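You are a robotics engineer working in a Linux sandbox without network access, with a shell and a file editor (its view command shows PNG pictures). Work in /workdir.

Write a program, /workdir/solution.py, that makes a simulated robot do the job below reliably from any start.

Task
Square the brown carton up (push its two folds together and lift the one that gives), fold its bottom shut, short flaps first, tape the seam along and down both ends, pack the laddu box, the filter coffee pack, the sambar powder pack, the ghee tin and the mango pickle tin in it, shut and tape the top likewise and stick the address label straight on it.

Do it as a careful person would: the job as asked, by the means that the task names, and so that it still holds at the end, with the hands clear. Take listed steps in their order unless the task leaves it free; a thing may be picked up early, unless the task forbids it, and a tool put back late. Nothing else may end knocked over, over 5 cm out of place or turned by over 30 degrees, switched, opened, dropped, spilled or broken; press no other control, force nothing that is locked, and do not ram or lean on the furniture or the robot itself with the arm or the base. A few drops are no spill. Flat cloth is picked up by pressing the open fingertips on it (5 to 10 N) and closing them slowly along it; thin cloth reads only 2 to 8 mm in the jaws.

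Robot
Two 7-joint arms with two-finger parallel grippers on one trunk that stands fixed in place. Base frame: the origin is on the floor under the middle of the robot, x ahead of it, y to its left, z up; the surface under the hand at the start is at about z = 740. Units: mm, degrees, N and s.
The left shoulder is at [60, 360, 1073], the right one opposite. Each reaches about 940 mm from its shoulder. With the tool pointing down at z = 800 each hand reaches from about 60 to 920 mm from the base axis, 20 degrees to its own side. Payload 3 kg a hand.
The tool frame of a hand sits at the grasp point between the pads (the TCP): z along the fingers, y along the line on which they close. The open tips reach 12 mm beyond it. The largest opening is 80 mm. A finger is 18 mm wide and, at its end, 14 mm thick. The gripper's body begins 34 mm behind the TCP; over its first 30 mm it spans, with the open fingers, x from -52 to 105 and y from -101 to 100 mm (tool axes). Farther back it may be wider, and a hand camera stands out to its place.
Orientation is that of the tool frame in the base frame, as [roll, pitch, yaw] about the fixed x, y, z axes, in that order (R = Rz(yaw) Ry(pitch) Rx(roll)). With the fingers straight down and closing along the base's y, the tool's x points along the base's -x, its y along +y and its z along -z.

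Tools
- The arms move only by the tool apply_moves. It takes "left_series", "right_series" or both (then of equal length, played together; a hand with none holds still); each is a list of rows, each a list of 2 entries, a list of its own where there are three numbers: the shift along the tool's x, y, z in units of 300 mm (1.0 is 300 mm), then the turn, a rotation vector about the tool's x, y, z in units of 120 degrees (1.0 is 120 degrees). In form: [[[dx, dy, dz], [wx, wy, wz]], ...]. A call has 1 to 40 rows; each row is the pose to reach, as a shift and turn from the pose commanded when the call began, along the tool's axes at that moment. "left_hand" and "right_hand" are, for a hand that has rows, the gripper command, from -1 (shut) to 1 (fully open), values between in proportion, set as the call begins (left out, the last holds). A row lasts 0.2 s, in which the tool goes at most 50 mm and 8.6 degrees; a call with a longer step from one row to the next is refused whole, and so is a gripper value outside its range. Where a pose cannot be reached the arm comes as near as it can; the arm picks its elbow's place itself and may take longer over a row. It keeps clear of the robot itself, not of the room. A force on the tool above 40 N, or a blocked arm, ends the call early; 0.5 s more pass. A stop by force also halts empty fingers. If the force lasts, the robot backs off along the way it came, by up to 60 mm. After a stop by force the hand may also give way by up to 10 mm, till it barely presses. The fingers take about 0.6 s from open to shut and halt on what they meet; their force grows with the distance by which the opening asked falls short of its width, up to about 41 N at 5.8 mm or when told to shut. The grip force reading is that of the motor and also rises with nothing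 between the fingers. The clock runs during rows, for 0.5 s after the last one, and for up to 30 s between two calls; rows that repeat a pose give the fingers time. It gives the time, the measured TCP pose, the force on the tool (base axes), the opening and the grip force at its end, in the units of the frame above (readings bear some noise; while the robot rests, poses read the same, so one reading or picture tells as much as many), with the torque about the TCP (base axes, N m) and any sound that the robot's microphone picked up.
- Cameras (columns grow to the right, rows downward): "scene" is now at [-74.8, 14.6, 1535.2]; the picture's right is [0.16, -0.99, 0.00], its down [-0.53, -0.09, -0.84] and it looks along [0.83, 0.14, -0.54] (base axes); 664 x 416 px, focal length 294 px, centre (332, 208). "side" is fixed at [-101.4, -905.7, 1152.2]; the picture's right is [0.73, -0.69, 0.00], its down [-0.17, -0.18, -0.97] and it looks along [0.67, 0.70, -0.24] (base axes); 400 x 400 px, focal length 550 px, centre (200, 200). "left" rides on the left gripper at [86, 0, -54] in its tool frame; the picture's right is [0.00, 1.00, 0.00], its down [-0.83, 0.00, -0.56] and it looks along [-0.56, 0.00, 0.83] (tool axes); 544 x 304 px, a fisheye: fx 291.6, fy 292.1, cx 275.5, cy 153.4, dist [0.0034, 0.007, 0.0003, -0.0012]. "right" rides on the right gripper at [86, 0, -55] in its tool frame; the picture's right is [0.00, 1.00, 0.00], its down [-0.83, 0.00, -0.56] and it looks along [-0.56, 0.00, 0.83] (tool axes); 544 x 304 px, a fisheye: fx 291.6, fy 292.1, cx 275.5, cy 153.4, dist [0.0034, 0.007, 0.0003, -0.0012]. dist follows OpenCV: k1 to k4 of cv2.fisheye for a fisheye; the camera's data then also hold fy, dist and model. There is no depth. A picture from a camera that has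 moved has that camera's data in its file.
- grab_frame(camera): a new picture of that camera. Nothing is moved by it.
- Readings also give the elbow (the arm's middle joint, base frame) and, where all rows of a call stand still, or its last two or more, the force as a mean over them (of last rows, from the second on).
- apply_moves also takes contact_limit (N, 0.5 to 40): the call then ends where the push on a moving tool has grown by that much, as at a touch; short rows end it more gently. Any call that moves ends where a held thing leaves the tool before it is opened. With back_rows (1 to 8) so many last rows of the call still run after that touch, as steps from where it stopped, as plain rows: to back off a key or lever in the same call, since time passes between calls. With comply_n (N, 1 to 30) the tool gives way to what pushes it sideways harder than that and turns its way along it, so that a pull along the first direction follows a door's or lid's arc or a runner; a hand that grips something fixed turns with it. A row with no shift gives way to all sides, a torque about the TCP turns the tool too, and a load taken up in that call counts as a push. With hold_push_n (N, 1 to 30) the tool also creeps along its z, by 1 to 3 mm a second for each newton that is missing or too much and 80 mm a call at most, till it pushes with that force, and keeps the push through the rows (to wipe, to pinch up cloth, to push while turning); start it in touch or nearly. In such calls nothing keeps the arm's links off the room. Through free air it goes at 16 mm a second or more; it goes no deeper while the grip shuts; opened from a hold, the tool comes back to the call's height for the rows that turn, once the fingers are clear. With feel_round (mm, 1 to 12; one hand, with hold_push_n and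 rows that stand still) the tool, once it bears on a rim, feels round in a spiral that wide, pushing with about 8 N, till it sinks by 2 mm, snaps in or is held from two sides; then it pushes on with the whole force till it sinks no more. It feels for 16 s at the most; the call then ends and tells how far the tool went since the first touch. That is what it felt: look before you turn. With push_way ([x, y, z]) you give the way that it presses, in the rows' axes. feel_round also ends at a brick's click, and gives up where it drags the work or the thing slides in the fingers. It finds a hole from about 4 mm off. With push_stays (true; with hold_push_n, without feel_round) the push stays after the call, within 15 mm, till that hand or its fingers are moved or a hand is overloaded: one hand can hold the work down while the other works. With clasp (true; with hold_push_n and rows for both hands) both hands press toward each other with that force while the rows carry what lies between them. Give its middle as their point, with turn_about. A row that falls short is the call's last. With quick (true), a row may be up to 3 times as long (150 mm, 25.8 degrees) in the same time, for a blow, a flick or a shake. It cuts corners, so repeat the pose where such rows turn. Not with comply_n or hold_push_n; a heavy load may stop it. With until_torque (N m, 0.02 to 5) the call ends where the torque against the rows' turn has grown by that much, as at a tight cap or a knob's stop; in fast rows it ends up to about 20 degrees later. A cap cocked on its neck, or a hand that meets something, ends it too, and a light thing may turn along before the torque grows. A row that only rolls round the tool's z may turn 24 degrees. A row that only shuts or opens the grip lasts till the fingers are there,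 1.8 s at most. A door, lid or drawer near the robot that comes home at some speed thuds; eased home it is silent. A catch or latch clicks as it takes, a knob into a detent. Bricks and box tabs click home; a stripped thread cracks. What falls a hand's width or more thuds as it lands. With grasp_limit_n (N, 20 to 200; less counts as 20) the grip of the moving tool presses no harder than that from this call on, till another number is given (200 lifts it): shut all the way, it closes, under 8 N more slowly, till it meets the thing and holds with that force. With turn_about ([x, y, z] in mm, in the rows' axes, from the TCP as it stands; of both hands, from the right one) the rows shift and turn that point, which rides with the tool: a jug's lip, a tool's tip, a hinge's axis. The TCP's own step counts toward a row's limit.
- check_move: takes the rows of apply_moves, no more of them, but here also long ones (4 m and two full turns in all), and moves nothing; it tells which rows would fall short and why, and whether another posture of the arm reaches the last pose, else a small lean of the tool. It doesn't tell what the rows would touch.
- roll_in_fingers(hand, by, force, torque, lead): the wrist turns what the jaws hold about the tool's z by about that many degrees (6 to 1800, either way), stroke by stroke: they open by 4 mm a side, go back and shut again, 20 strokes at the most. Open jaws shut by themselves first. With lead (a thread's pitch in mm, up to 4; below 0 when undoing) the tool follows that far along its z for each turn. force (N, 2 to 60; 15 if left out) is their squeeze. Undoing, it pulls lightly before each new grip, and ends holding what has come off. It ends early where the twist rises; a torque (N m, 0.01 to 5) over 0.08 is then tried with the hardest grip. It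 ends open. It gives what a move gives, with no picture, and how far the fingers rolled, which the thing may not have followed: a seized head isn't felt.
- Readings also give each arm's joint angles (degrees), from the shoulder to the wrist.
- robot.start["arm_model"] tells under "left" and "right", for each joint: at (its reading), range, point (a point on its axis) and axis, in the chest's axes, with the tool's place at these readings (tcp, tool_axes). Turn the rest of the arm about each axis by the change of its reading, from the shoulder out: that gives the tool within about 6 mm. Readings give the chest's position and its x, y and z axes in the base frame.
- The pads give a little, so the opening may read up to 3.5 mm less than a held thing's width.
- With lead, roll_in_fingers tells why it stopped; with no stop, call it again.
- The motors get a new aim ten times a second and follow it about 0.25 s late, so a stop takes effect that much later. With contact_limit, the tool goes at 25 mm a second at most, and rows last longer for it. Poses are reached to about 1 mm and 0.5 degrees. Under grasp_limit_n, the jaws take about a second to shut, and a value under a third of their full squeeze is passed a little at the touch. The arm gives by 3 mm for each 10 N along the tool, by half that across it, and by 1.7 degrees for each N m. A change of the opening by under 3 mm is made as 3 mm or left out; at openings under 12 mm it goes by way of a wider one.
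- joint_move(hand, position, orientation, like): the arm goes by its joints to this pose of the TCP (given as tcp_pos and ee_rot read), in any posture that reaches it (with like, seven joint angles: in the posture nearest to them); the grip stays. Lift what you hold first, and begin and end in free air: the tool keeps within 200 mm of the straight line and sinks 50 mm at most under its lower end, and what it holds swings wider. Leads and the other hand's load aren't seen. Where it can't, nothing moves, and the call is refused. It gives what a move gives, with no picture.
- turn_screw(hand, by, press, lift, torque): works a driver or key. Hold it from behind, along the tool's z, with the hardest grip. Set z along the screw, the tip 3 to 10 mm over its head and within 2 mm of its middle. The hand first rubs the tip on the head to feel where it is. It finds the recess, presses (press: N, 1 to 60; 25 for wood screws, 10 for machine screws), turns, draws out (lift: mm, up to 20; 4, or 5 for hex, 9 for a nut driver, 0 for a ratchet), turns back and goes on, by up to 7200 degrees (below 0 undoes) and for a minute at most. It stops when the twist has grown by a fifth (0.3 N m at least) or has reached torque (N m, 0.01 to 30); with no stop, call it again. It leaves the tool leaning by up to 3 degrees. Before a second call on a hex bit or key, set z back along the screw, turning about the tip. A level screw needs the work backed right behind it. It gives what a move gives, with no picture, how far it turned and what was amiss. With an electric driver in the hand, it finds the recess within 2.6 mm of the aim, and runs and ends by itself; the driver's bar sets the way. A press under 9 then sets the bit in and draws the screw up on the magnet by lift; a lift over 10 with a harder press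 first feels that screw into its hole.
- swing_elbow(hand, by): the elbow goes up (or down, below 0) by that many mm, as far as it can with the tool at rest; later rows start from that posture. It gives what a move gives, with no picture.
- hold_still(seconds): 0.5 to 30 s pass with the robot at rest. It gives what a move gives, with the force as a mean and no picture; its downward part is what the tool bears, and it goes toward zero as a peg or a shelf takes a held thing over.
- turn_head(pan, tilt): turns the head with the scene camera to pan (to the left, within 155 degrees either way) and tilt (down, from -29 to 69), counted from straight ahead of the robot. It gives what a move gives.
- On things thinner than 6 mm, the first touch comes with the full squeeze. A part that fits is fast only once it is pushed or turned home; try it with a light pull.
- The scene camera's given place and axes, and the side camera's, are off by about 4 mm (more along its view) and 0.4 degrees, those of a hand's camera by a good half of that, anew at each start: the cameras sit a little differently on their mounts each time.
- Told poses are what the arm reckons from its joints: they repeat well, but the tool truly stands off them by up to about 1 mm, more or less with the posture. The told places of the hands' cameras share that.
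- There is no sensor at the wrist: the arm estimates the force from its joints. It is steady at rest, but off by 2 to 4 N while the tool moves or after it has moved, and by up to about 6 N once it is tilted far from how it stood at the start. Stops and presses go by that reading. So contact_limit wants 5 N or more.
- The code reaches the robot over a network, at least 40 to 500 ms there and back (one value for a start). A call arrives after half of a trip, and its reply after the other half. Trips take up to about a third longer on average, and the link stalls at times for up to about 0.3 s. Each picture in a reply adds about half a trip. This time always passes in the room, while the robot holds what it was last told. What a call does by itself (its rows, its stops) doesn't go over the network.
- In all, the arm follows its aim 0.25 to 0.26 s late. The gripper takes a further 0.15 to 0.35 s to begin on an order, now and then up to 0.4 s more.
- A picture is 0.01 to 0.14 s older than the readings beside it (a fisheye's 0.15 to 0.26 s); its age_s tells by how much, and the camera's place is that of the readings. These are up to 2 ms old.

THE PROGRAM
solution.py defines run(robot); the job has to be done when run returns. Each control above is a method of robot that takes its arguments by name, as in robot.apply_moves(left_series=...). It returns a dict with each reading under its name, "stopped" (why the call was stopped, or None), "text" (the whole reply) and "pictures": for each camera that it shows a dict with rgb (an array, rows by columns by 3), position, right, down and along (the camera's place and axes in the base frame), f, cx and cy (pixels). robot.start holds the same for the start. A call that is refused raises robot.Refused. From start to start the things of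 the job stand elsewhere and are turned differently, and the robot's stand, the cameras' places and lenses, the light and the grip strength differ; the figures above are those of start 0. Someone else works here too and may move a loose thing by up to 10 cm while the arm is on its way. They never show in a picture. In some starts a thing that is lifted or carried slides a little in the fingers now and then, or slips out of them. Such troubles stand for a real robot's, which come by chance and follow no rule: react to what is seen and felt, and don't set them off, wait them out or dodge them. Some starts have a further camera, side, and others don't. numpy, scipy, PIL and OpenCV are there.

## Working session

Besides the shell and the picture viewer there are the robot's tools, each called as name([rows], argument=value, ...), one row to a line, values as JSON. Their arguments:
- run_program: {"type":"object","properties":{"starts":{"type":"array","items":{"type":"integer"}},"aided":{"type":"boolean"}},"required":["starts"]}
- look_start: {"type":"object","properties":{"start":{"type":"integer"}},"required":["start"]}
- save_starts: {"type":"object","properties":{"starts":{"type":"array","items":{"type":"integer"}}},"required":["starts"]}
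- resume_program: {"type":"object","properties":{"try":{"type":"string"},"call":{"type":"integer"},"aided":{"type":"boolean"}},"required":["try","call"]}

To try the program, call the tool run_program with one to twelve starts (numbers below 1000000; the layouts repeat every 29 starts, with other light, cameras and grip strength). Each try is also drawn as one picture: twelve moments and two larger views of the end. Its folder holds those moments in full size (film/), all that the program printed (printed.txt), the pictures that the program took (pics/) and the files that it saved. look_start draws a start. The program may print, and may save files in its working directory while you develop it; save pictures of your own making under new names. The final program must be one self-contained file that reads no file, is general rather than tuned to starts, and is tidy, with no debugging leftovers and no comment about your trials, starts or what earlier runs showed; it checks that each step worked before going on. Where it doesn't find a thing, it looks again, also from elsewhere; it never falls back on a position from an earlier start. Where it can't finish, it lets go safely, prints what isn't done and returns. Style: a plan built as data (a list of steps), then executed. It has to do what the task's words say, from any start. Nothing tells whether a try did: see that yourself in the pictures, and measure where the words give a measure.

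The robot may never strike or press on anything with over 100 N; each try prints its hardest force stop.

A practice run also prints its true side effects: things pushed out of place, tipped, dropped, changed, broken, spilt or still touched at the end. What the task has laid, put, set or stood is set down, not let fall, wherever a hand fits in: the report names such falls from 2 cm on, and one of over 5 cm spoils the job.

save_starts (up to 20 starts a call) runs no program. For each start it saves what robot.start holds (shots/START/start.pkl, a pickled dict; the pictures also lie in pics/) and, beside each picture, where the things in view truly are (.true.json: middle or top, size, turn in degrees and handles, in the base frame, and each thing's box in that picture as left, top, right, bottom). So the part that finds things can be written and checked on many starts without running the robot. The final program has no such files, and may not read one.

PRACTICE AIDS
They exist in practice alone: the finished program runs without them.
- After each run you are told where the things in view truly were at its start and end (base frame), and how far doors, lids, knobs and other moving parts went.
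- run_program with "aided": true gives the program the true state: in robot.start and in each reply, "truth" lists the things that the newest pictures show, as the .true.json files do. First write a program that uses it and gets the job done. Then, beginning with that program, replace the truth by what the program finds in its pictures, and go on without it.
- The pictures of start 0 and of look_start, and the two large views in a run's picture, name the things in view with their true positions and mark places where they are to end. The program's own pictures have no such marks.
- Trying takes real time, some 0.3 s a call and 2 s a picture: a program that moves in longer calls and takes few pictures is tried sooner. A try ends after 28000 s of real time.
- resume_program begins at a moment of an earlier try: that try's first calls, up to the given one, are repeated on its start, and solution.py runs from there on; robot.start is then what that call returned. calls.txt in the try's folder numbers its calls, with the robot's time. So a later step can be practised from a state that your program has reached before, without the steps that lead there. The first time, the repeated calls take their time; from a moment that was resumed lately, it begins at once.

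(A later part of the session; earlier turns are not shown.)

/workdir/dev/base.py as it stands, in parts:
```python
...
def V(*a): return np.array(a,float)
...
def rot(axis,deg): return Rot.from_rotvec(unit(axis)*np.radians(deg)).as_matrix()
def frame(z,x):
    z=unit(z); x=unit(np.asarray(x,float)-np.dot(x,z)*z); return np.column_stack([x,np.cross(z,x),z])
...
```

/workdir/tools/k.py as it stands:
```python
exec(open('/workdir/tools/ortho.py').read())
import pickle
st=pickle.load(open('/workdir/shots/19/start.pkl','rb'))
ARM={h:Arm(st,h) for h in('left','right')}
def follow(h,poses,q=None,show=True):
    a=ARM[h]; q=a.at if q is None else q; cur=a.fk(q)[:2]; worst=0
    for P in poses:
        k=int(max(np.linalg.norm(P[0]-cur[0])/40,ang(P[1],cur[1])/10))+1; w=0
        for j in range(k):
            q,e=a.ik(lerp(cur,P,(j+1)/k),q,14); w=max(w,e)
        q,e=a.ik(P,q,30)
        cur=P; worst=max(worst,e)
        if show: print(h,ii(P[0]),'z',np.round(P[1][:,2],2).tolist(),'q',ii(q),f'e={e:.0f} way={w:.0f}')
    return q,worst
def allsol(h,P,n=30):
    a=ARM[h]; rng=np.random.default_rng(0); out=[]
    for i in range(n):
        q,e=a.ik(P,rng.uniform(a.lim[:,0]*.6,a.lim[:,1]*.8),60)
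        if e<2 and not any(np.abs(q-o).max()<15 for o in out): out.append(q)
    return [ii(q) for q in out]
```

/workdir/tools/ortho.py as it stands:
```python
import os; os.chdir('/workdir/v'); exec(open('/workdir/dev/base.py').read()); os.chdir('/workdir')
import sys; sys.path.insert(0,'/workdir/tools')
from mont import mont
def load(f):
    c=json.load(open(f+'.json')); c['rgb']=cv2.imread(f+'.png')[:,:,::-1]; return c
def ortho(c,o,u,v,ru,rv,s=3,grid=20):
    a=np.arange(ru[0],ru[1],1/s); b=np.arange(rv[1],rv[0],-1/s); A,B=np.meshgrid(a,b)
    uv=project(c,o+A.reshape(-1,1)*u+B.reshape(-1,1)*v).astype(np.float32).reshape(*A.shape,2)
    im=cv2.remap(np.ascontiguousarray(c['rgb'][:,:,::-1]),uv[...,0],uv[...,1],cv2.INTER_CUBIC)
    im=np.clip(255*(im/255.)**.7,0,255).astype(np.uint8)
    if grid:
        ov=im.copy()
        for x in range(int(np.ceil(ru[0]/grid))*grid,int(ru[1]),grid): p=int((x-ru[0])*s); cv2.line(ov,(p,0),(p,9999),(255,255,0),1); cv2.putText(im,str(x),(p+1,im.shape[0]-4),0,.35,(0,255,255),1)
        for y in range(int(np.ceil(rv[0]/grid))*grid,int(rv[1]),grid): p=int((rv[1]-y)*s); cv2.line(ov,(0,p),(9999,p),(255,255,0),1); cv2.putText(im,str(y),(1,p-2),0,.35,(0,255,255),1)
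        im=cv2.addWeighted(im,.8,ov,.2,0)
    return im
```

View /workdir/v/a.png

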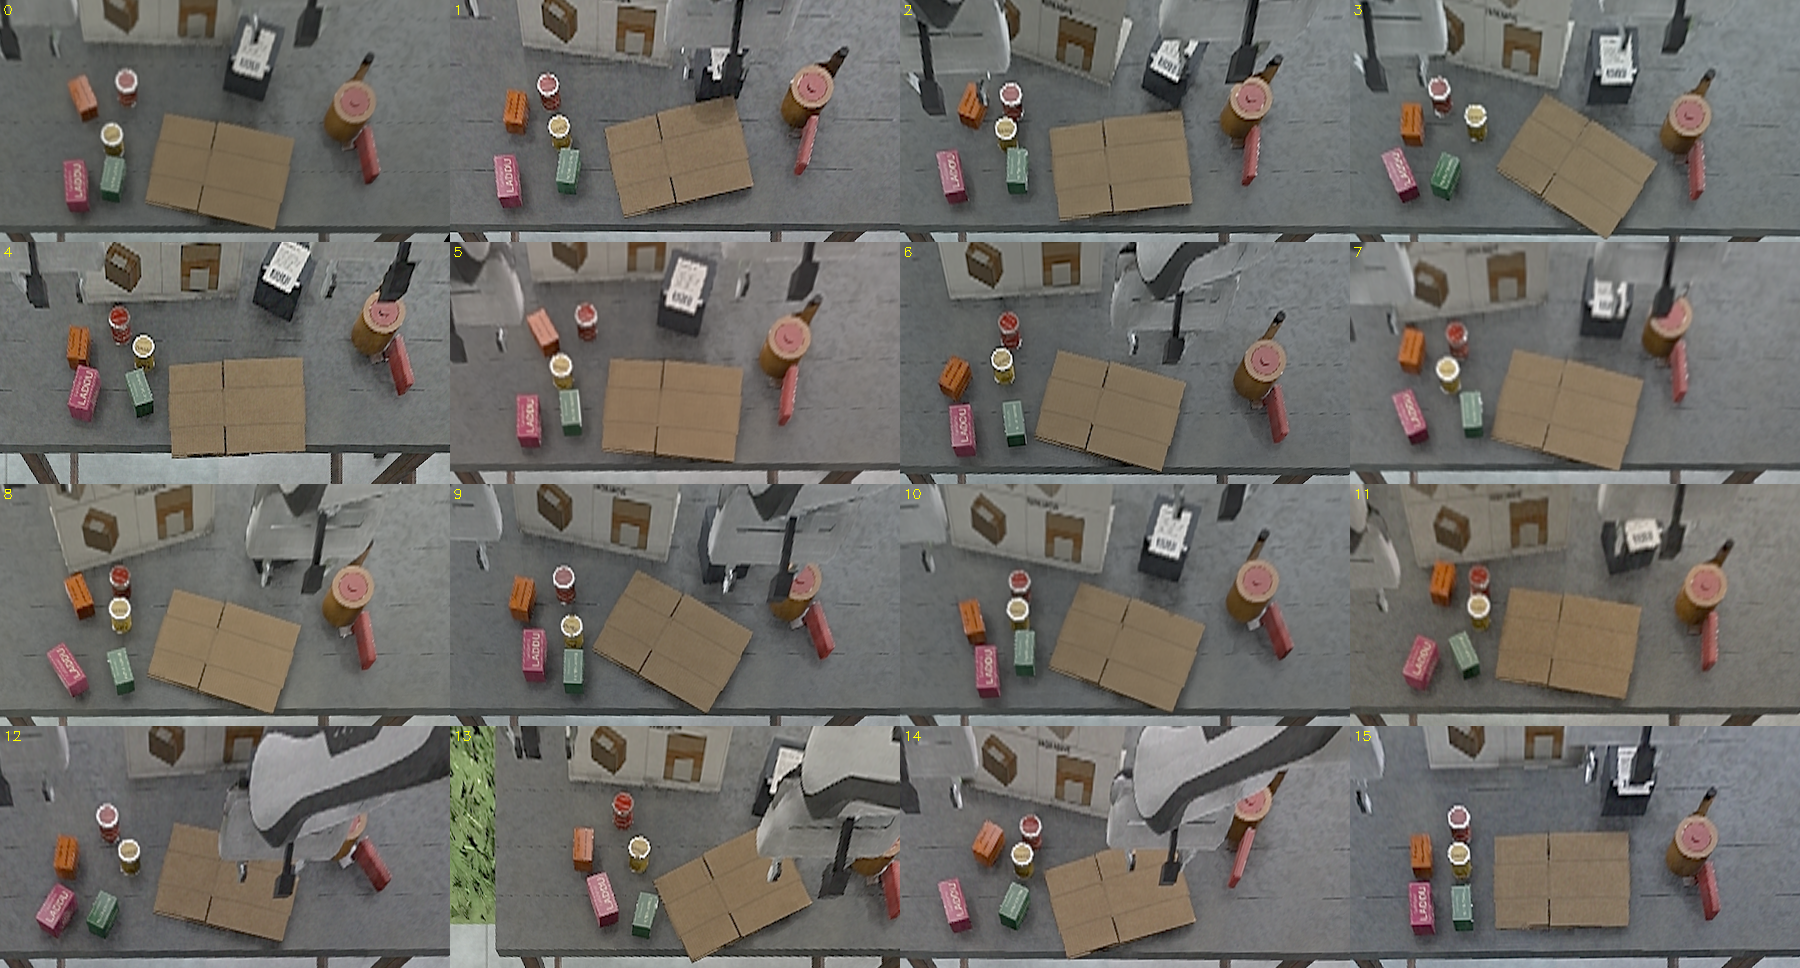

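```bash
cd /workdir; cat > tools/hand.py <<'E'
exec(open('/workdir/tools/k.py').read())
def boxpts(lo,hi,step=5,R=np.eye(3),o=V(0,0,0)):
    g=[np.linspace(a,b,max(2,int((b-a)/step)+2)) for a,b in zip(lo,hi)]
    P=np.array(np.meshgrid(*g)).reshape(3,-1).T
    e=sum((np.isclose(P[:,i],lo[i])|np.isclose(P[:,i],hi[i])).astype(int) for i in range(3))
    return P[e>=1]@R.T+o
def handpts(w,side=1):
    parts={}
    b=boxpts((-1,-102,-100),(1,100,-34),5); b=np.vstack([b*V(20,1,1)*np.c_[1+(-34-b[:,2])/66*.55,np.ones((len(b),2))]]); parts['body']=b
    parts['cable']=boxpts((-8,-100,-122),(8,-40,-100))*V(1,side,1)
    parts['box']=boxpts((-52,-19,-75),(-28,19,-34))
    parts['cam']=boxpts((-13.5,-13.5,-13.5),(13.5,13.5,13.5),4,CAM_R,V(86,0,-54))
    parts['stalk']=np.array([V(86,0,-54)*(1-t)+V(25,0,-85)*t for t in np.linspace(0,1,12)])
    a=np.radians(np.arange(0,360,10)); parts['wrist']=np.vstack([np.c_[46*np.cos(a),46*np.sin(a),np.full(len(a),z)] for z in range(-103,-260,-8)])
    parts['lump']=boxpts((-28,40,-150),(28,88,-105))*V(1,side,1)
    f=np.vstack([boxpts((-9,w/2,-9),(9,w/2+14,12),4),boxpts((-11,w/2+8,-34),(11,w/2+26,-9),4)]); parts['finger']=np.vstack([f,f*V(1,-1,1)])
    return parts
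def sdf(P,o,R,h):
    q=np.abs((P-o)@R)-h; return np.linalg.norm(np.maximum(q,0),axis=1)+np.minimum(q.max(1),0)
def carton(near,far,sh=0):
    I=np.eye(3); B={'floor':(V(0,0,-5),I,V(80,115,5))}
    for s,a,n in ((-1,near,'near'),(1,far,'far')):
        B[n+' wall']=(V(s*77,0,47.5),I,V(2,112,47.5)); Q=rot(Y,s*a+1e-9); B[n+' flap']=(V(s*77,0,95)+Q@V(0,0,37.5),Q,V(2,110,37.5))
    for s,n in ((-1,'right'),(1,'left')):
        B[n+' wall']=(V(0,s*112,45.5),I,V(77,2,45.5)); Q=rot(X,-s*sh+1e-9); B[n+' flap']=(V(0,s*112,91)+Q@V(0,0,37.5),Q,V(73,2,37.5))
    return B
def clear(P,w,B,n=3):
    out=[]
    for k,pts in handpts(w).items():
        W_=pts@P[1].T+P[0]
        for m,bx in B.items(): out.append((round(float(sdf(W_,*bx).min()),1),k,m))
    return sorted(out)[:n]
E
cat > /tmp/p.py <<'E'
exec(open('/workdir/tools/hand.py').read())
FAR=frame(-Z,X)
def place(x,l,z,size,lean,rho,depth=4,lift=0):
    Q=rot(X,-rho+1e-9)  # wrist leans to +y
    low=V(x,l+size[1]/2,z+lift)
    return low+Q@V(0,-size[1]/2,size[2]-depth),Q@rot(Y,-lean+1e-9)@FAR
I=np.eye(3)
for fl in (34,):
    B=carton(fl,fl)
    def best(name,size,z,xs,ls,leans,rhos,lifts=(0,6,12)):
        res=[]
        for lift in lifts:
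          r=[]
          for x in xs:
            for l in ls:
                for lean in leans:
                    for rho in rhos:
                        P=place(x,l,z,size,lean,rho,4,lift); c=min(clear(P,size[1]+10,B,1)[0],clear((P[0]+50*Z,P[1]),size[1]+10,B,1)[0],clear((P[0]+25*Z,P[1]),size[1]+10,B,1)[0]); r.append((c,x,l,lean,rho))
          print(name,lift,sorted(r)[::-1][:2])
    best('laddu',(110,55,35),0,(0,6,12),(-48,-54),(10,15,20),(24,30))
    B['laddu']=(V(6,-54,17.5),I,V(55,27.5,17.5))
    best('coffee',(90,50,36),0,(0,6,12),(2,),(10,15,20,25),(0,))
    B['coffee']=(V(8,2,18),I,V(45,25,18))
    best('sambar',(85,50,30),35,(0,6,12),(-48,-54),(5,10,15,20),(20,25,30),(0,))
    B['sambar']=(V(6,-52,50),I,V(42,25,15))
    best('tinN',(54,54,40),36,(-15,-20),(4,),(0,5,10),(0,),(0,6))
    best('tinF',(54,54,40),36,(38,),(4,),(20,25,30),(0,),(0,6))
E
time python3 /tmp/p.py
```

```text
laddu 0 [((-0.5, 'cable', 'left flap'), 0, -54, 20, 30), ((-1.5, 'body', 'right flap'), 0, -48, 20, 24)]
laddu 6 [((-0.5, 'cable', 'left flap'), 0, -54, 20, 30), ((-1.5, 'body', 'right flap'), 6, -48, 20, 24)]
laddu 12 [((-0.5, 'cable', 'left flap'), 6, -54, 20, 30), ((-0.5, 'cable', 'left flap'), 0, -54, 20, 30)]
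coffee 0 [((-15.5, 'finger', 'laddu'), 12, 2, 25, 0), ((-15.5, 'finger', 'laddu'), 12, 2, 20, 0)]
coffee 6 [((-10.4, 'finger', 'laddu'), 12, 2, 10, 0), ((-10.4, 'finger', 'laddu'), 6, 2, 10, 0)]
coffee 12 [((-4.4, 'finger', 'laddu'), 12, 2, 10, 0), ((-4.4, 'finger', 'laddu'), 6, 2, 10, 0)]
sambar 0 [((0.3, 'cable', 'left flap'), 0, -54, 10, 30), ((-0.4, 'body', 'right flap'), 6, -54, 15, 30)]
tinN 0 [((-5.0, 'finger', 'sambar'), -15, 4, 0, 0), ((-5.0, 'finger', 'sambar'), -20, 4, 0, 0)]
tinN 6 [((1.0, 'finger', 'sambar'), -15, 4, 0, 0), ((1.0, 'finger', 'sambar'), -20, 4, 0, 0)]
tinF 0 [((-7.4, 'finger', 'sambar'), 38, 4, 20, 0), ((-7.7, 'finger', 'sambar'), 38, 4, 25, 0)]
tinF 6 [((-1.7, 'finger', 'sambar'), 38, 4, 25, 0), ((-1.9, 'finger', 'sambar'), 38, 4, 30, 0)]
real	0m3.671s
user	0m3.734s
sys	0m0.064s
```

```bash
cd /workdir; ls; ls dev tools; cat dev/base.py
```

```text
__pycache__
dev
lg.sh
mk.sh
pics
runs
shots
show.sh
solution.py
start0
tools
v
dev:
base.py
e1.py
e10.py
e11.py
e12.py
e2.py
e3.py
e4.py
e5.py
e6.py
e7.py
e8.py
e9.py
f2.py
fl.py
sq.py

tools:
gunrel.py
hand.py
k.py
mont.py
ortho.py
import time, json
import numpy as np, cv2
from scipy.spatial.transform import Rotation as Rot
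np.set_printoptions(precision=1, suppress=True, linewidth=200)
X,Y,Z=np.eye(3)
def V(*a): return np.array(a,float)
def unit(v): v=np.asarray(v,float); return v/np.linalg.norm(v)
def rot(axis,deg): return Rot.from_rotvec(unit(axis)*np.radians(deg)).as_matrix()
def frame(z,x):
    z=unit(z); x=unit(np.asarray(x,float)-np.dot(x,z)*z); return np.column_stack([x,np.cross(z,x),z])
DOWN=frame(-Z,-X)
def ang(A,B): return np.degrees(Rot.from_matrix(A.T@B).magnitude())
def pose_of(r,h): return np.array(r[h+'_tcp_pos'],float),Rot.from_euler('xyz',r[h+'_ee_rot'],degrees=True).as_matrix()
def lerp(a,b,t):
    w=Rot.from_matrix(a[1].T@b[1]).as_rotvec()
    return a[0]+(b[0]-a[0])*t, a[1]@Rot.from_rotvec(w*t).as_matrix()
LOG=open('log.txt','w')
def log(*a,**k): print(*a,file=LOG,flush=True)
def angs(r):
    T={t['name']:t for t in r.get('truth',[])}; TR.update(T); c=T.get('brown carton')
    s=f"C{np.array(c['centre']).astype(int).tolist()} y{c['yaw']:.0f} t{c['tilt']} " if c else ''
    return s+' '.join(''.join(w[0] for w in n.split()[2:])+f"={t['now']:.0f}" for n,t in sorted(T.items()) if 'now' in t and abs(t['now'])>.9 and 'back wall' not in n and not('right wall' in n and 'brown carton left wall' in T))
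def ii(a): return '['+','.join(str(int(round(x))) for x in a)+']'
class Bot:
    def __init__(s,robot):
        s.r=robot; s.last=robot.start; s.cmd={h:pose_of(robot.start,h) for h in('left','right')}; s.n=0; s.showq=False; s.strict=True; s.mem={}
        s.arm={h:Arm(robot.start,h) for h in s.cmd} if 'arm_model' in robot.start else None
        if robot.start['clock']>0:
            import glob,pickle
            for f in sorted(glob.glob('/workdir/runs/*/states.pkl'))[::-1]:
                hit=None; best=9
                with open(f,'rb') as fh:
                    try:
                        while True:
                            key,st=pickle.load(fh)
                            if key[0] is not None and abs(key[0]-robot.start['clock'])<.45 and np.allclose(key[1]+key[2],s.key(robot.start)[1]+s.key(robot.start)[2],atol=.6): hit=hit if hit and best<=abs(key[0]-robot.start['clock']) else st; best=min(best,abs(key[0]-robot.start['clock']))
                    except EOFError: pass
                if hit: s.cmd,s.n,s.mem=hit[:3]; TR.update(hit[3]); log('resumed',f,s.n); break
            else: log('NO STATE')
    def key(s,r): return (r.get('clock'),tuple(r.get('left_tcp_pos',())),tuple(r.get('right_tcp_pos',())))
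    def save(s,r):
        import pickle
        with open('states.pkl','ab') as fh: pickle.dump(((r.get('clock',s.last['clock']),)+s.key(s.last)[1:],(s.cmd,s.n,s.mem,TR)),fh)
    def pose(s,h): return pose_of(s.last,h)
    def rows(s,h,poses):
        p0,R0=s.cmd[h]
        return [[(R0.T@(p-p0)/300).tolist(),(np.degrees(Rot.from_matrix(R0.T@R).as_rotvec())/120).tolist()] for p,R in poses]
    def move(s,left=None,right=None,lg=None,rg=None,mm=40,deg=8,hold=0,tag='',**kw):
        ways={h:(w if isinstance(w,list) else [w]) for h,w in(('left',left),('right',right)) if w is not None}
        n=max(len(w) for w in ways.values())
        for h in ways: ways[h]=[s.cmd[h]]+ways[h]+[ways[h][-1]]*(n-len(ways[h]))
        seq={h:[] for h in ways}
        for i in range(n):
            k=max(1,*[int(np.ceil(max(np.linalg.norm(w[i+1][0]-w[i][0])/mm,ang(w[i][1],w[i+1][1])/deg)-1e-6)) for w in ways.values()])
            for h,w in ways.items(): seq[h]+=[lerp(w[i],w[i+1],(j+1)/k) for j in range(k)]
        for h in seq: seq[h]+=[seq[h][-1]]*hold
        N=len(next(iter(seq.values())))
        for a in range(0,N,40):
            args=dict(kw)
            for h in seq: args[h+'_series']=s.rows(h,seq[h][a:a+40])
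            if lg is not None: args['left_hand']=float(lg)/40-1
            if rg is not None: args['right_hand']=float(rg)/40-1
            t=time.time(); r=s.r.apply_moves(**args); s.last=r; s.n+=1
            line=f"#{s.n} {tag}"
            for h in seq:
                s.cmd[h]=seq[h][a:a+40][-1]
                p,R=s.pose(h); e=np.linalg.norm(p-s.cmd[h][0]); ea=ang(R,s.cmd[h][1])
                line+=f" {h[0].upper()}{ii(p)}"+(f" e{ii(p-s.cmd[h][0])}/{ea:.0f}" if e>2 or ea>1.5 else '')+(f" F{ii(r[h+'_force'])}" if np.linalg.norm(r[h+'_force'])>3 else '')+(f" w{r[h+'_grip_width']:.1f}" if (lg,rg)[h=='right'] is not None else '')+(f" q{ii(r[h+'_joint angles'])}" if s.showq or ea>4 else '')
                if r['stopped'] or 'hold_push_n' in kw or 'comply_n' in kw: s.cmd[h]=(p,R)
            log(line,'|',angs(r),(r['stopped'] or '')[:75]); s.save(r)
            extra=[l for l in r['text'].split('\n') if not l.startswith(('clock','left_','right_','chest','head','pictures','truth','left joints','right joints','stops so','stopped in'))]
            if extra: log('   ',extra)
            if 'out of reach' in r['text'] and s.strict: snap(s,'fail'); raise SystemError('reach')
            if r['stopped']: break
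        return r
    def grip(s,left=None,right=None,hold=3,**kw):
        return s.move(left=s.cmd['left'] if left is not None else None,right=s.cmd['right'] if right is not None else None,lg=left,rg=right,hold=hold,**kw)
    def pic(s,cam,name=None):
        r=s.r.grab_frame(camera=cam); s.n+=1; p=r['pictures'][cam]
        if 'truth' in r: s.truth={t['name']:t for t in r['truth']}; TR.update(s.truth)
        s.save(r)
        if name:
            cv2.imwrite(name+'.png',p['rgb'][:,:,::-1]); json.dump({k:(np.asarray(v).tolist()) for k,v in p.items() if k!='rgb'},open(name+'.json','w'))
        return p
CAM_P=V(86,0,-54.5); CAM_R=np.column_stack([Y,V(-.826,0,-.5635),V(-.5635,0,.826)])
def look_pose(eye,target,up):
    a=unit(np.asarray(target,float)-eye); d=unit(-(np.asarray(up,float)-np.dot(up,a)*a)); C=np.column_stack([np.cross(d,a),d,a]); R=C@CAM_R.T
    R=Rot.from_matrix(R).as_matrix()
    return np.asarray(eye,float)-R@CAM_P,R
class Arm:
    def __init__(s,start,h):
        m=start['arm_model'][h]; C=np.array(start['chest axes']).T; c=np.array(start['chest position'])
        s.at=np.array(m['at']); s.lim=np.array(m['range']); s.pt=np.array(m['point'])@C.T+c; s.ax=np.array(m['axis'])@C.T
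        s.ax/=np.linalg.norm(s.ax,axis=1)[:,None]; s.tcp=C@m['tcp']+c; s.R=Rot.from_matrix(C@np.array(m['tool_axes']).T).as_matrix()
    def fk(s,q):
        Rs=Rot.from_rotvec(s.ax*np.radians(q-s.at)[:,None]).as_matrix(); R=np.eye(3); t=np.zeros(3); P=[];A=[]
        for i in range(7):
            P.append(R@s.pt[i]+t); A.append(R@s.ax[i]); t=t+R@(s.pt[i]-Rs[i]@s.pt[i]); R=R@Rs[i]
        return R@s.tcp+t,R@s.R,np.array(P),np.array(A)
    def ik(s,pose,q,n=40):
        q=np.array(q,float); mid=s.lim.mean(1); mid[[1,3,5]]=10,100,75
        for k in range(n):
            p,R,P,A=s.fk(q); e=np.r_[(pose[0]-p)/300,Rot.from_matrix(pose[1]@R.T).as_rotvec()]
            if k>3 and np.linalg.norm(e)<1e-3: break
            J=np.vstack([np.cross(A,p-P).T/300,A.T]); Ji=J.T@np.linalg.inv(J@J.T+1e-3*np.eye(6))
            pull=-np.radians(q-mid)*V(.3,0,1,0,.2,.2,.05)*(0.3 if k<n-10 else 0)
            d=Ji@e+(np.eye(7)-Ji@J)@pull; d*=min(1,.3/max(1e-9,np.abs(d).max()))
            q=np.clip(q+np.degrees(d),s.lim[:,0],s.lim[:,1])
            q[3]=max(q[3],27)
        p,R,_,_=s.fk(q)
        return q,np.linalg.norm(p-pose[0])+3*ang(R,pose[1])
def project(c,P):
    d=np.atleast_2d(P)-np.array(c['position']); x=d@np.array(c['right']); y=d@np.array(c['down']); z=d@np.array(c['along'])
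    if c.get('model')=='fisheye':
        r=np.hypot(x,y)+1e-9; t=np.arctan2(r,z); k=c['dist']; td=t*(1+k[0]*t**2+k[1]*t**4+k[2]*t**6+k[3]*t**8)
        return np.c_[c['cx']+c['f']*td*x/r,c['cy']+c['fy']*td*y/r]
    return np.c_[c['cx']+c['f']*x/z,c['cy']+c['f']*y/z]
def rays(c,uv):
    uv=np.atleast_2d(np.asarray(uv,float)); x=(uv[:,0]-c['cx'])/c['f']; y=(uv[:,1]-c['cy'])/c.get('fy',c['f']); z=np.ones(len(x))
    if c.get('model')=='fisheye':
        td=np.hypot(x,y)+1e-9; t=td.copy(); k=c['dist']
        for _ in range(5): t=td/(1+k[0]*t**2+k[1]*t**4+k[2]*t**6+k[3]*t**8)
        x,y,z=np.sin(t)*x/td,np.sin(t)*y/td,np.cos(t)
    d=np.c_[x,y,z]@np.array([c['right'],c['down'],c['along']]); return d/np.linalg.norm(d,axis=1)[:,None]
def on_plane(c,uv,o,n=Z):
    d=rays(c,uv); p=np.array(c['position']); o=Z*o if np.isscalar(o) else o
    return p+d*(((o-p)@n)/(d@n))[:,None]
TR={}
def snap(b,name,cams=('scene','side','left','right')):
    for c in cams: b.pic(c,f'{name}_{c}')
    log(f'#{b.n} snap',name)

def T(n): return TR['brown carton'+(' '+n if n else '')]
def TC(n): return np.array(T(n)['centre'])
```

```bash
cd /workdir; for f in sq fl f2 e9 e10 e11 e12; do echo "#### $f"; cat dev/$f.py; done
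```

```text
#### sq

def T(n): return TR['brown carton'+(' '+n if n else '')]
def TC(n): return np.array(T(n)['centre'])
def tipose(x,y,z,side,tilt):
    R=rot(X,-side*tilt)@frame(-Z,Y*side)
    return V(x,y,z)-R@V(-9,0,0),R
def both(x,th,sq,B,a=None):
    t=np.radians(th); d=np.sqrt(220**2+150**2+2*220*150*np.cos(t)); a0=np.arcsin(150*np.sin(t)/d); c=t-a0
    k=max(0,1-th/40); a=a0+c*k if a is None else np.radians(a); c=t-a
    tl=np.clip(np.degrees(c)-36,0,50); trr=np.clip(np.degrees(a)-30,0,50)*(th>50)
    return tipose(x,B+220*np.cos(a)-sq,754+220*np.sin(a),1,tl),tipose(x,B-150*np.cos(c)+sq,754+150*np.sin(c),-1,trr)
def path(b,ps,**kw): return b.move(left=[p[0] for p in ps],right=[p[1] for p in ps],**kw)
def square(b,thmax=130):
    x=715
    L,R=both(x,0,-12,-175)
    b.move(left=(L[0]+100*Z,L[1]),right=(R[0]+100*Z,R[1]),lg=50,rg=50); b.pic('side')
    path(b,[((L[0]+15*Z,L[1]),(R[0]+15*Z,R[1]))]); path(b,[(L,R)],mm=5)
    path(b,[both(x,0,14,-175)],mm=5)
    path(b,[both(x,th,sq,-175) for th,sq in ((4,14),(8,12),(12,9),(16,6),(22,3))],mm=4)
    path(b,[both(x-(th-20)*.3,th,-1,-175-(th-20)*1.0) for th in range(30,91,10)],mm=10)
    x=694;B=-245
    path(b,[both(x,th,-2,B,min(45,35+(th-90)*.4)) for th in (100,110,120,130,135)],mm=8,deg=4,hold=0)
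    path(b,[both(x,th,-2,B,a) for th,a in ((135,38),(125,30),(116,22),(112,17))],mm=8,deg=4)
    L,R=b.cmd['left'],b.cmd['right']
    b.move(left=(L[0]+V(0,15,0),L[1]),mm=3)
    b.move(left=(L[0]+V(0,30,0),L[1]),mm=3)
    b.move(left=(L[0]+V(0,60,30),L[1]),right=(R[0]+V(0,-40,20),R[1]),mm=10)
def cl(c,tilt,roll,sq,yaw=0,off=V(0,0,0)):
    out=[]; t=np.radians(tilt); Q=rot(Z,yaw)
    for side in (1,-1):
        R=Q@rot(X,side*tilt)@rot(Y,roll)@frame(-side*Y,-Z)
        out.append((c+Q@(side*(114+12*np.cos(t)+9*np.sin(t)-sq)*Y+rot(Y,roll)@off),R))
    return out
def stand(b):
    c=(TC('left wall')+TC('right wall'))/2; c[2]=819; yaw=T('')['yaw']+90; off=V(-38,0,0)
    path(b,[cl(c+110*Z,30,45,-45,yaw,off),cl(c+60*Z,0,90,-30,yaw,off),cl(c,0,90,-25,yaw,off)],lg=30,rg=30,mm=25)
    path(b,[cl(c,0,90,5,yaw,off)],mm=4)
    c2=V(700,-130,900)
    path(b,[cl(c+20*Z,0,90,5,yaw,off),cl(c2,0,90,5,0,off)],mm=15,deg=5)
    assert TC('')[2]>780
    path(b,[cl(c2,0,r,5,0,off) for r in (120,150,180)],mm=15)
    snap(b,'a',('side','scene'))
    c3=V(700,-130,740+125.5)
    path(b,[cl(c3+8*Z,0,180,5,0,off)],mm=15)
    path(b,[cl(c3,0,180,5,0,off)],mm=2)
    path(b,[cl(c3,0,180,-20,0,off)],mm=5)
    snap(b,'b',('side','scene'))
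    path(b,[cl(c3+40*Z,0,180,-70,0,off),cl(c3+200*Z,20,135,-100,0,off)])
    b.move(left=(V(650,150,1080),DOWN),right=(V(650,-400,1080),DOWN))
    snap(b,'c',('side','scene'))
#### fl
def touch(R,fy,P,n):
    """tool pose whose finger (centre at tool y=fy) touches the plane (P,n) at P"""
    m=R.T@n; sup=9*abs(m[0])+7*abs(m[1])+7*abs(m[2])
    return P+n*sup-R@V(0,fy,5),R
def shorts(c,top,a,r,off=0):
    out=[]; a=np.radians(a)
    for s in (1,-1):
        H=V(c[0],c[1]+s*110,top-4); d=V(0,-s*np.sin(a),np.cos(a)); n=V(0,s*np.cos(a),np.sin(a))
        out.append(touch(rot(X,-s*30)@DOWN,-s*47,H+r*d+(4+off)*n,n))
    return out
def up(ps,v): return [(p+v,R) for p,R in ps]
def foldshorts(b,c,top):
    path(b,[up(shorts(c,top,0,58,25),60*Z),shorts(c,top,0,58,10)],lg=80,rg=80,mm=20)
    path(b,[shorts(c,top,a,58) for a in (0,15,30,45)],mm=8)
    path(b,[shorts(c,top,a,r) for a,r in ((60,56),(75,54),(90,52))],mm=8)
    path(b,[shorts(c,top,a,r) for a,r in ((100,52),(110,52))],mm=4)
    snap(b,'a',('side','scene'))
    path(b,[shorts(c,top,a,52) for a in (90,70,50)],mm=10)
    path(b,[up(shorts(c,top,40,55),60*Z)],mm=20)
def longf(c,top,s,a,r,R,fy,off=0,dy=0):
    a=np.radians(a); H=V(c[0]+s*75,c[1]+dy,top); d=V(-s*np.sin(a),0,np.cos(a)); n=V(s*np.cos(a),0,np.sin(a))
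    return touch(R,fy,H+r*d+(4+off)*n,n)
def endpinch(c,top,s,a,out=0,r=62,side=1,roll0=180):
    """long flap on side s (+1 far), folded by a; hand at the end `side`"""
    Q=rot(Y,-s*a); H=V(c[0]+s*75,c[1]+side*(110-6+out),top)
    return H+Q@V(s*2,0,r),Q@rot(Y,roll0)@frame(-side*Y,-Z)
GU=58
def gun(c,nose,pitch,g=10):
    n=unit(nose); u=n*np.cos(np.radians(pitch))-Z*np.sin(np.radians(pitch)); R=frame(np.cross(Z,n),-u)
    return c-R@V(-(235-GU),-33,0),R@rot(Y,-g)
def about(P,c,yaw,to=None):
    Q=rot(Z,yaw); c=V(c[0],c[1],0); to=c if to is None else V(to[0],to[1],0)
    return to+Q@(P[0]-c),Q@P[1]
def holder(c,top,yaw,h):
    R=rot(X,55)@frame(-Y,-Z)
    return about(touch(R,0,V(c[0],c[1]+85,top+4+h),Z),c,yaw)
def W(side,tilt,roll,yaw=0): return rot(Z,yaw)@rot(X,side*tilt)@rot(Y,roll)@frame(-side*Y,-Z)
def pressflat(b,c,top,yaw):
    H=lambda h: holder(c,top,yaw,h); z0=H(0)[0][2]; h=64
    b.move(left=H(76),lg=80)
    for w in (80,68,56,44,34):
        tip=75*np.cos(np.arcsin((79-w/2)/75.1))
        h=min(h,max(tip-4,b.pose('left')[0][2]-z0-9))
        if w<80: b.grip(left=w,hold=1)
        b.move(left=H(h),mm=3)
    b.move(left=H(15),mm=4); b.move(left=H(-5),mm=3)
#### f2
class Box:
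    def __init__(s,c,yaw,top): s.o=V(c[0],c[1],top); s.Q=rot(Z,yaw); s.yaw=yaw; s.top=top
    def __call__(s,P): return s.o+s.Q@P[0],s.Q@P[1]
O=V(0,0,0)
def shift(P,v): return P[0]+v,P[1]
def bpath(b,K,ps,**kw): return b.move(left=[K(p[0]) for p in ps],right=[K(p[1]) for p in ps],**kw)
def shut_flaps(b,K):
    S=lambda a,r,off=0: shorts(O,0,a,r,off)
    bpath(b,K,[up(S(0,58,25),60*Z),S(0,58,10)],lg=80,rg=80,mm=20)
    bpath(b,K,[S(a,r) for a,r in ((0,58),(15,58),(30,58),(45,58),(60,56),(75,54),(90,52))],mm=8)
    bpath(b,K,[S(a,r) for a,r in ((100,52),(112,52))],mm=4)
    bpath(b,K,[S(a,52) for a in (90,70,50)]+[up(S(40,55),60*Z)],mm=10)
    # left holds both short flaps
    HS=lambda h: K((V(-42,0,12+h),DOWN))
    E=lambda s,a,o=0: K(endpinch(O,-1,s,a,o,r=64,side=-1))
    b.showq=True
    b.move(left=HS(110),right=[K((V(30,-230,170),W(-1,45,135))),E(1,0,70)],rg=70)
    b.move(left=HS(50),mm=15); b.move(left=HS(-1),mm=5)
    b.move(right=E(1,0),mm=10); b.grip(right=0)
    b.move(right=[E(1,a) for a in range(6,75,6)]+[E(1,74)],deg=4); snap(b,'a',('side','scene'))
    b.move(right=[E(1,a) for a in range(68,41,-6)],deg=6); b.grip(right=16); b.move(right=E(1,44,50),mm=10)
    b.move(left=HS(60),mm=10)
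    H=lambda h,x=0: K(touch(W(1,60,0),0,V(x,80,4+h),Z))
    b.move(left=[HS(130),H(130,-0)],right=E(-1,0,60),rg=70)
    b.move(right=E(-1,0),mm=10); b.grip(right=0)
    b.move(right=[E(-1,a) for a in range(6,75,6)]+[E(-1,74)],deg=4)
    b.move(left=H(65,12),mm=15); b.move(left=H(13,12),mm=4); snap(b,'b',('side','scene','left'))
    b.grip(right=10); b.move(right=E(-1,72,50),mm=10)
    b.move(left=[H(0,6),H(-15,0)],mm=3)
def getgun(b,K):
    u=rot(Z,10)@X; P=V(655,-530,769)+GU*u; R=frame(-Z,-u)@rot(Y,-10)
    b.move(right=[K((V(0,-200,100),W(-1,10,180))),K((V(0,-270,130),W(-1,50,120))),(P+200*Z,R),(P+100*Z,R)],rg=50); b.move(right=(P,R),mm=15); b.grip(right=0); b.pic('right')
    b.move(right=(P+200*Z,R),mm=20)
    b.move(right=[(V(680,-420,1080),rot(Z,-15)@rot(X,-50)@R),G(K,-170,36,85)],deg=6)
def G(K,l,h,pitch,x=0): return K(gun(V(x,l,h),-Y,pitch))
#### e9
def run(robot):
    b=Bot(robot)
    square(b); b.pic('side')
    c=(TC('left wall')+TC('right wall'))/2; c[2]=819; yaw=T('')['yaw']+90; off=V(-38,0,0)
    path(b,[cl(c+110*Z,30,45,-45,yaw,off),cl(c+60*Z,0,90,-30,yaw,off),cl(c,0,90,-25,yaw,off)],lg=30,rg=30,mm=25)
    path(b,[cl(c,0,90,5,yaw,off)],mm=4)
    c2=V(665,-120,900); y2=-14
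    path(b,[cl(c+20*Z,0,90,5,yaw,off),cl(c2,0,90,5,0,off)],mm=15,deg=5)
    path(b,[cl(c2,0,r,5,y,off) for r,y in ((120,-5),(150,-10),(180,y2))],mm=15)
    c3=V(665,-120,740+125.5)
    path(b,[cl(c3+8*Z,0,180,5,y2,off)],mm=15)
    path(b,[cl(c3,0,180,5,y2,off)],mm=2)
    path(b,[cl(c3,0,180,-20,y2,off)],mm=5)
    path(b,[cl(c3+40*Z,0,180,-70,y2,off),cl(c3+200*Z,30,135,-80,y2,off)])
    b.pic('side'); b.pic('scene')
    c=(TC('left wall')+TC('right wall'))/2; yaw=T('')['yaw']+90; log(c,yaw)
    K=Box(c,yaw,916.5); b.mem['K']=(c,yaw,916.5)
    shut_flaps(b,K); getgun(b,K)
    snap(b,'c',('side','scene','left'))
#### e10
def run(robot):
    b=Bot(robot); K=Box(V(668,-115,0),-14,916.5)
    E=lambda s,a,o=0: Box(V(664.5,-119.5,0),-14,916.5)(endpinch(O,-1,s,a,o,r=64,side=-1))
    H=lambda h,x=0,l=50: K(touch(W(1,60,0),0,V(x,l,4+h),Z))
    b.move(left=H(65,10),mm=15); b.move(left=H(13,10),mm=4)
    b.grip(right=10); b.move(right=E(-1,72,50),mm=10)
    b.move(left=[H(0,5),H(-13,0,48)],mm=3)
    getgun(b,K)
    c=(TC('left wall')+TC('right wall'))/2; yaw=T('')['yaw']+90; log(c,yaw); K=Box(c,yaw,916.5); b.mem['K']=(c,yaw,916.5)
    b.move(right=[G(K,-170,-45,85),G(K,-140,-45,85)],mm=15)
    b.move(right=G(K,-120,-45,85),mm=3)
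    b.move(right=G(K,-120,0,85),mm=5)
    b.move(right=[G(K,-118,8,85),G(K,-112,12,85),G(K,-100,12,85)],mm=4,deg=3)
    b.move(right=[G(K,-60,12,85)],mm=6,deg=3)
    snap(b,'a',('side','scene'))
    b.move(left=H(20),mm=5)
    b.move(left=[H(60,0,90),H(100,0,300)],mm=20)
    snap(b,'b',('side','scene'))
    for l,p in ((-20,70),(20,55),(60,45),(85,45),(105,45)): b.move(right=G(K,l,9,p),mm=6,deg=3)
    snap(b,'c',('side','scene'))
#### e11
def run(robot):
    b=Bot(robot); K=Box(V(666,-114,0),-13,916.5); b.showq=True
    b.move(left=(V(600,480,1150),DOWN),lg=0)
    b.move(right=[G(K,110,16,45),G(K,134,14,35),G(K,134,-8,25)],mm=10,deg=5)
    R=rot(V(.6,.8,0),-5)@rot(Z,-55)@DOWN
    B=lambda h,l=15: (K((V(0,l,14+h),R))[0],R)
    b.move(left=[(V(600,400,1280),R),(V(650,50,1260),R)]); log(b.last['right_elbow'],b.last['left_elbow'])
    b.move(left=[B(200),B(20)],mm=25); log(b.last['right_elbow'],b.last['left_elbow'])
    b.move(left=B(-8),mm=4)
    b.move(right=G(K,120,-8,25),mm=3)
    snap(b,'a',('side','scene'))
    b.move(right=G(K,120,-30,25),mm=4)
    b.move(right=G(K,120,-55,25),mm=4); log(b.last['right_elbow'],b.last['left_elbow'])
    b.move(right=G(K,135,-55,25),mm=4)
    b.move(left=[B(200),(V(650,50,1260),R),(V(600,480,1280),R)])
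    for l,p in ((140,40),(150,55),(165,70),(180,85),(200,85),(220,85)): b.move(right=G(K,l,-55,p),mm=10)
    b.move(right=G(K,220,150,85)); b.move(right=G(K,-200,150,85))
    b.move(left=K(touch(W(1,30,0),0,V(0,230,-20),Z)))
    snap(b,'c',('side','scene','left'))
#### e12
def lab(b):
    t=TR['address label']; log('   label',{k:v for k,v in t.items() if k not in('name','box')})
def LR(phi,yaw=0,s=-1): 
    z=rot(Y,phi)@X; return rot(Z,yaw)@frame(z,-Y*s)
def run(robot):
    b=Bot(robot); b.showq=True
    b.move(left=look_pose(V(740,-40,860),V(880,-310,830),-Z),lg=0)
    R=LR(38); tip=V(880,-310,816); P=tip-12*R[:,2]
    b.move(right=[(V(720,-310,980),LR(60)),(P+V(-70,0,25),R)],rg=30); snap(b,'a',('left','right'))
    b.move(right=(P+V(-25,0,0),R),mm=10); b.move(right=(P,R),mm=4)
    b.grip(right=0); snap(b,'b',('left','right','side')); lab(b)
    b.move(right=(P+V(0,0,25),R),mm=4); snap(b,'c',('left','side')); lab(b)
    b.move(right=(P+V(-40,0,60),R),mm=4); snap(b,'d',('left','side')); lab(b)
    b.move(right=(P+V(-110,0,90),R),mm=6); snap(b,'e',('left','side','right')); lab(b)
```

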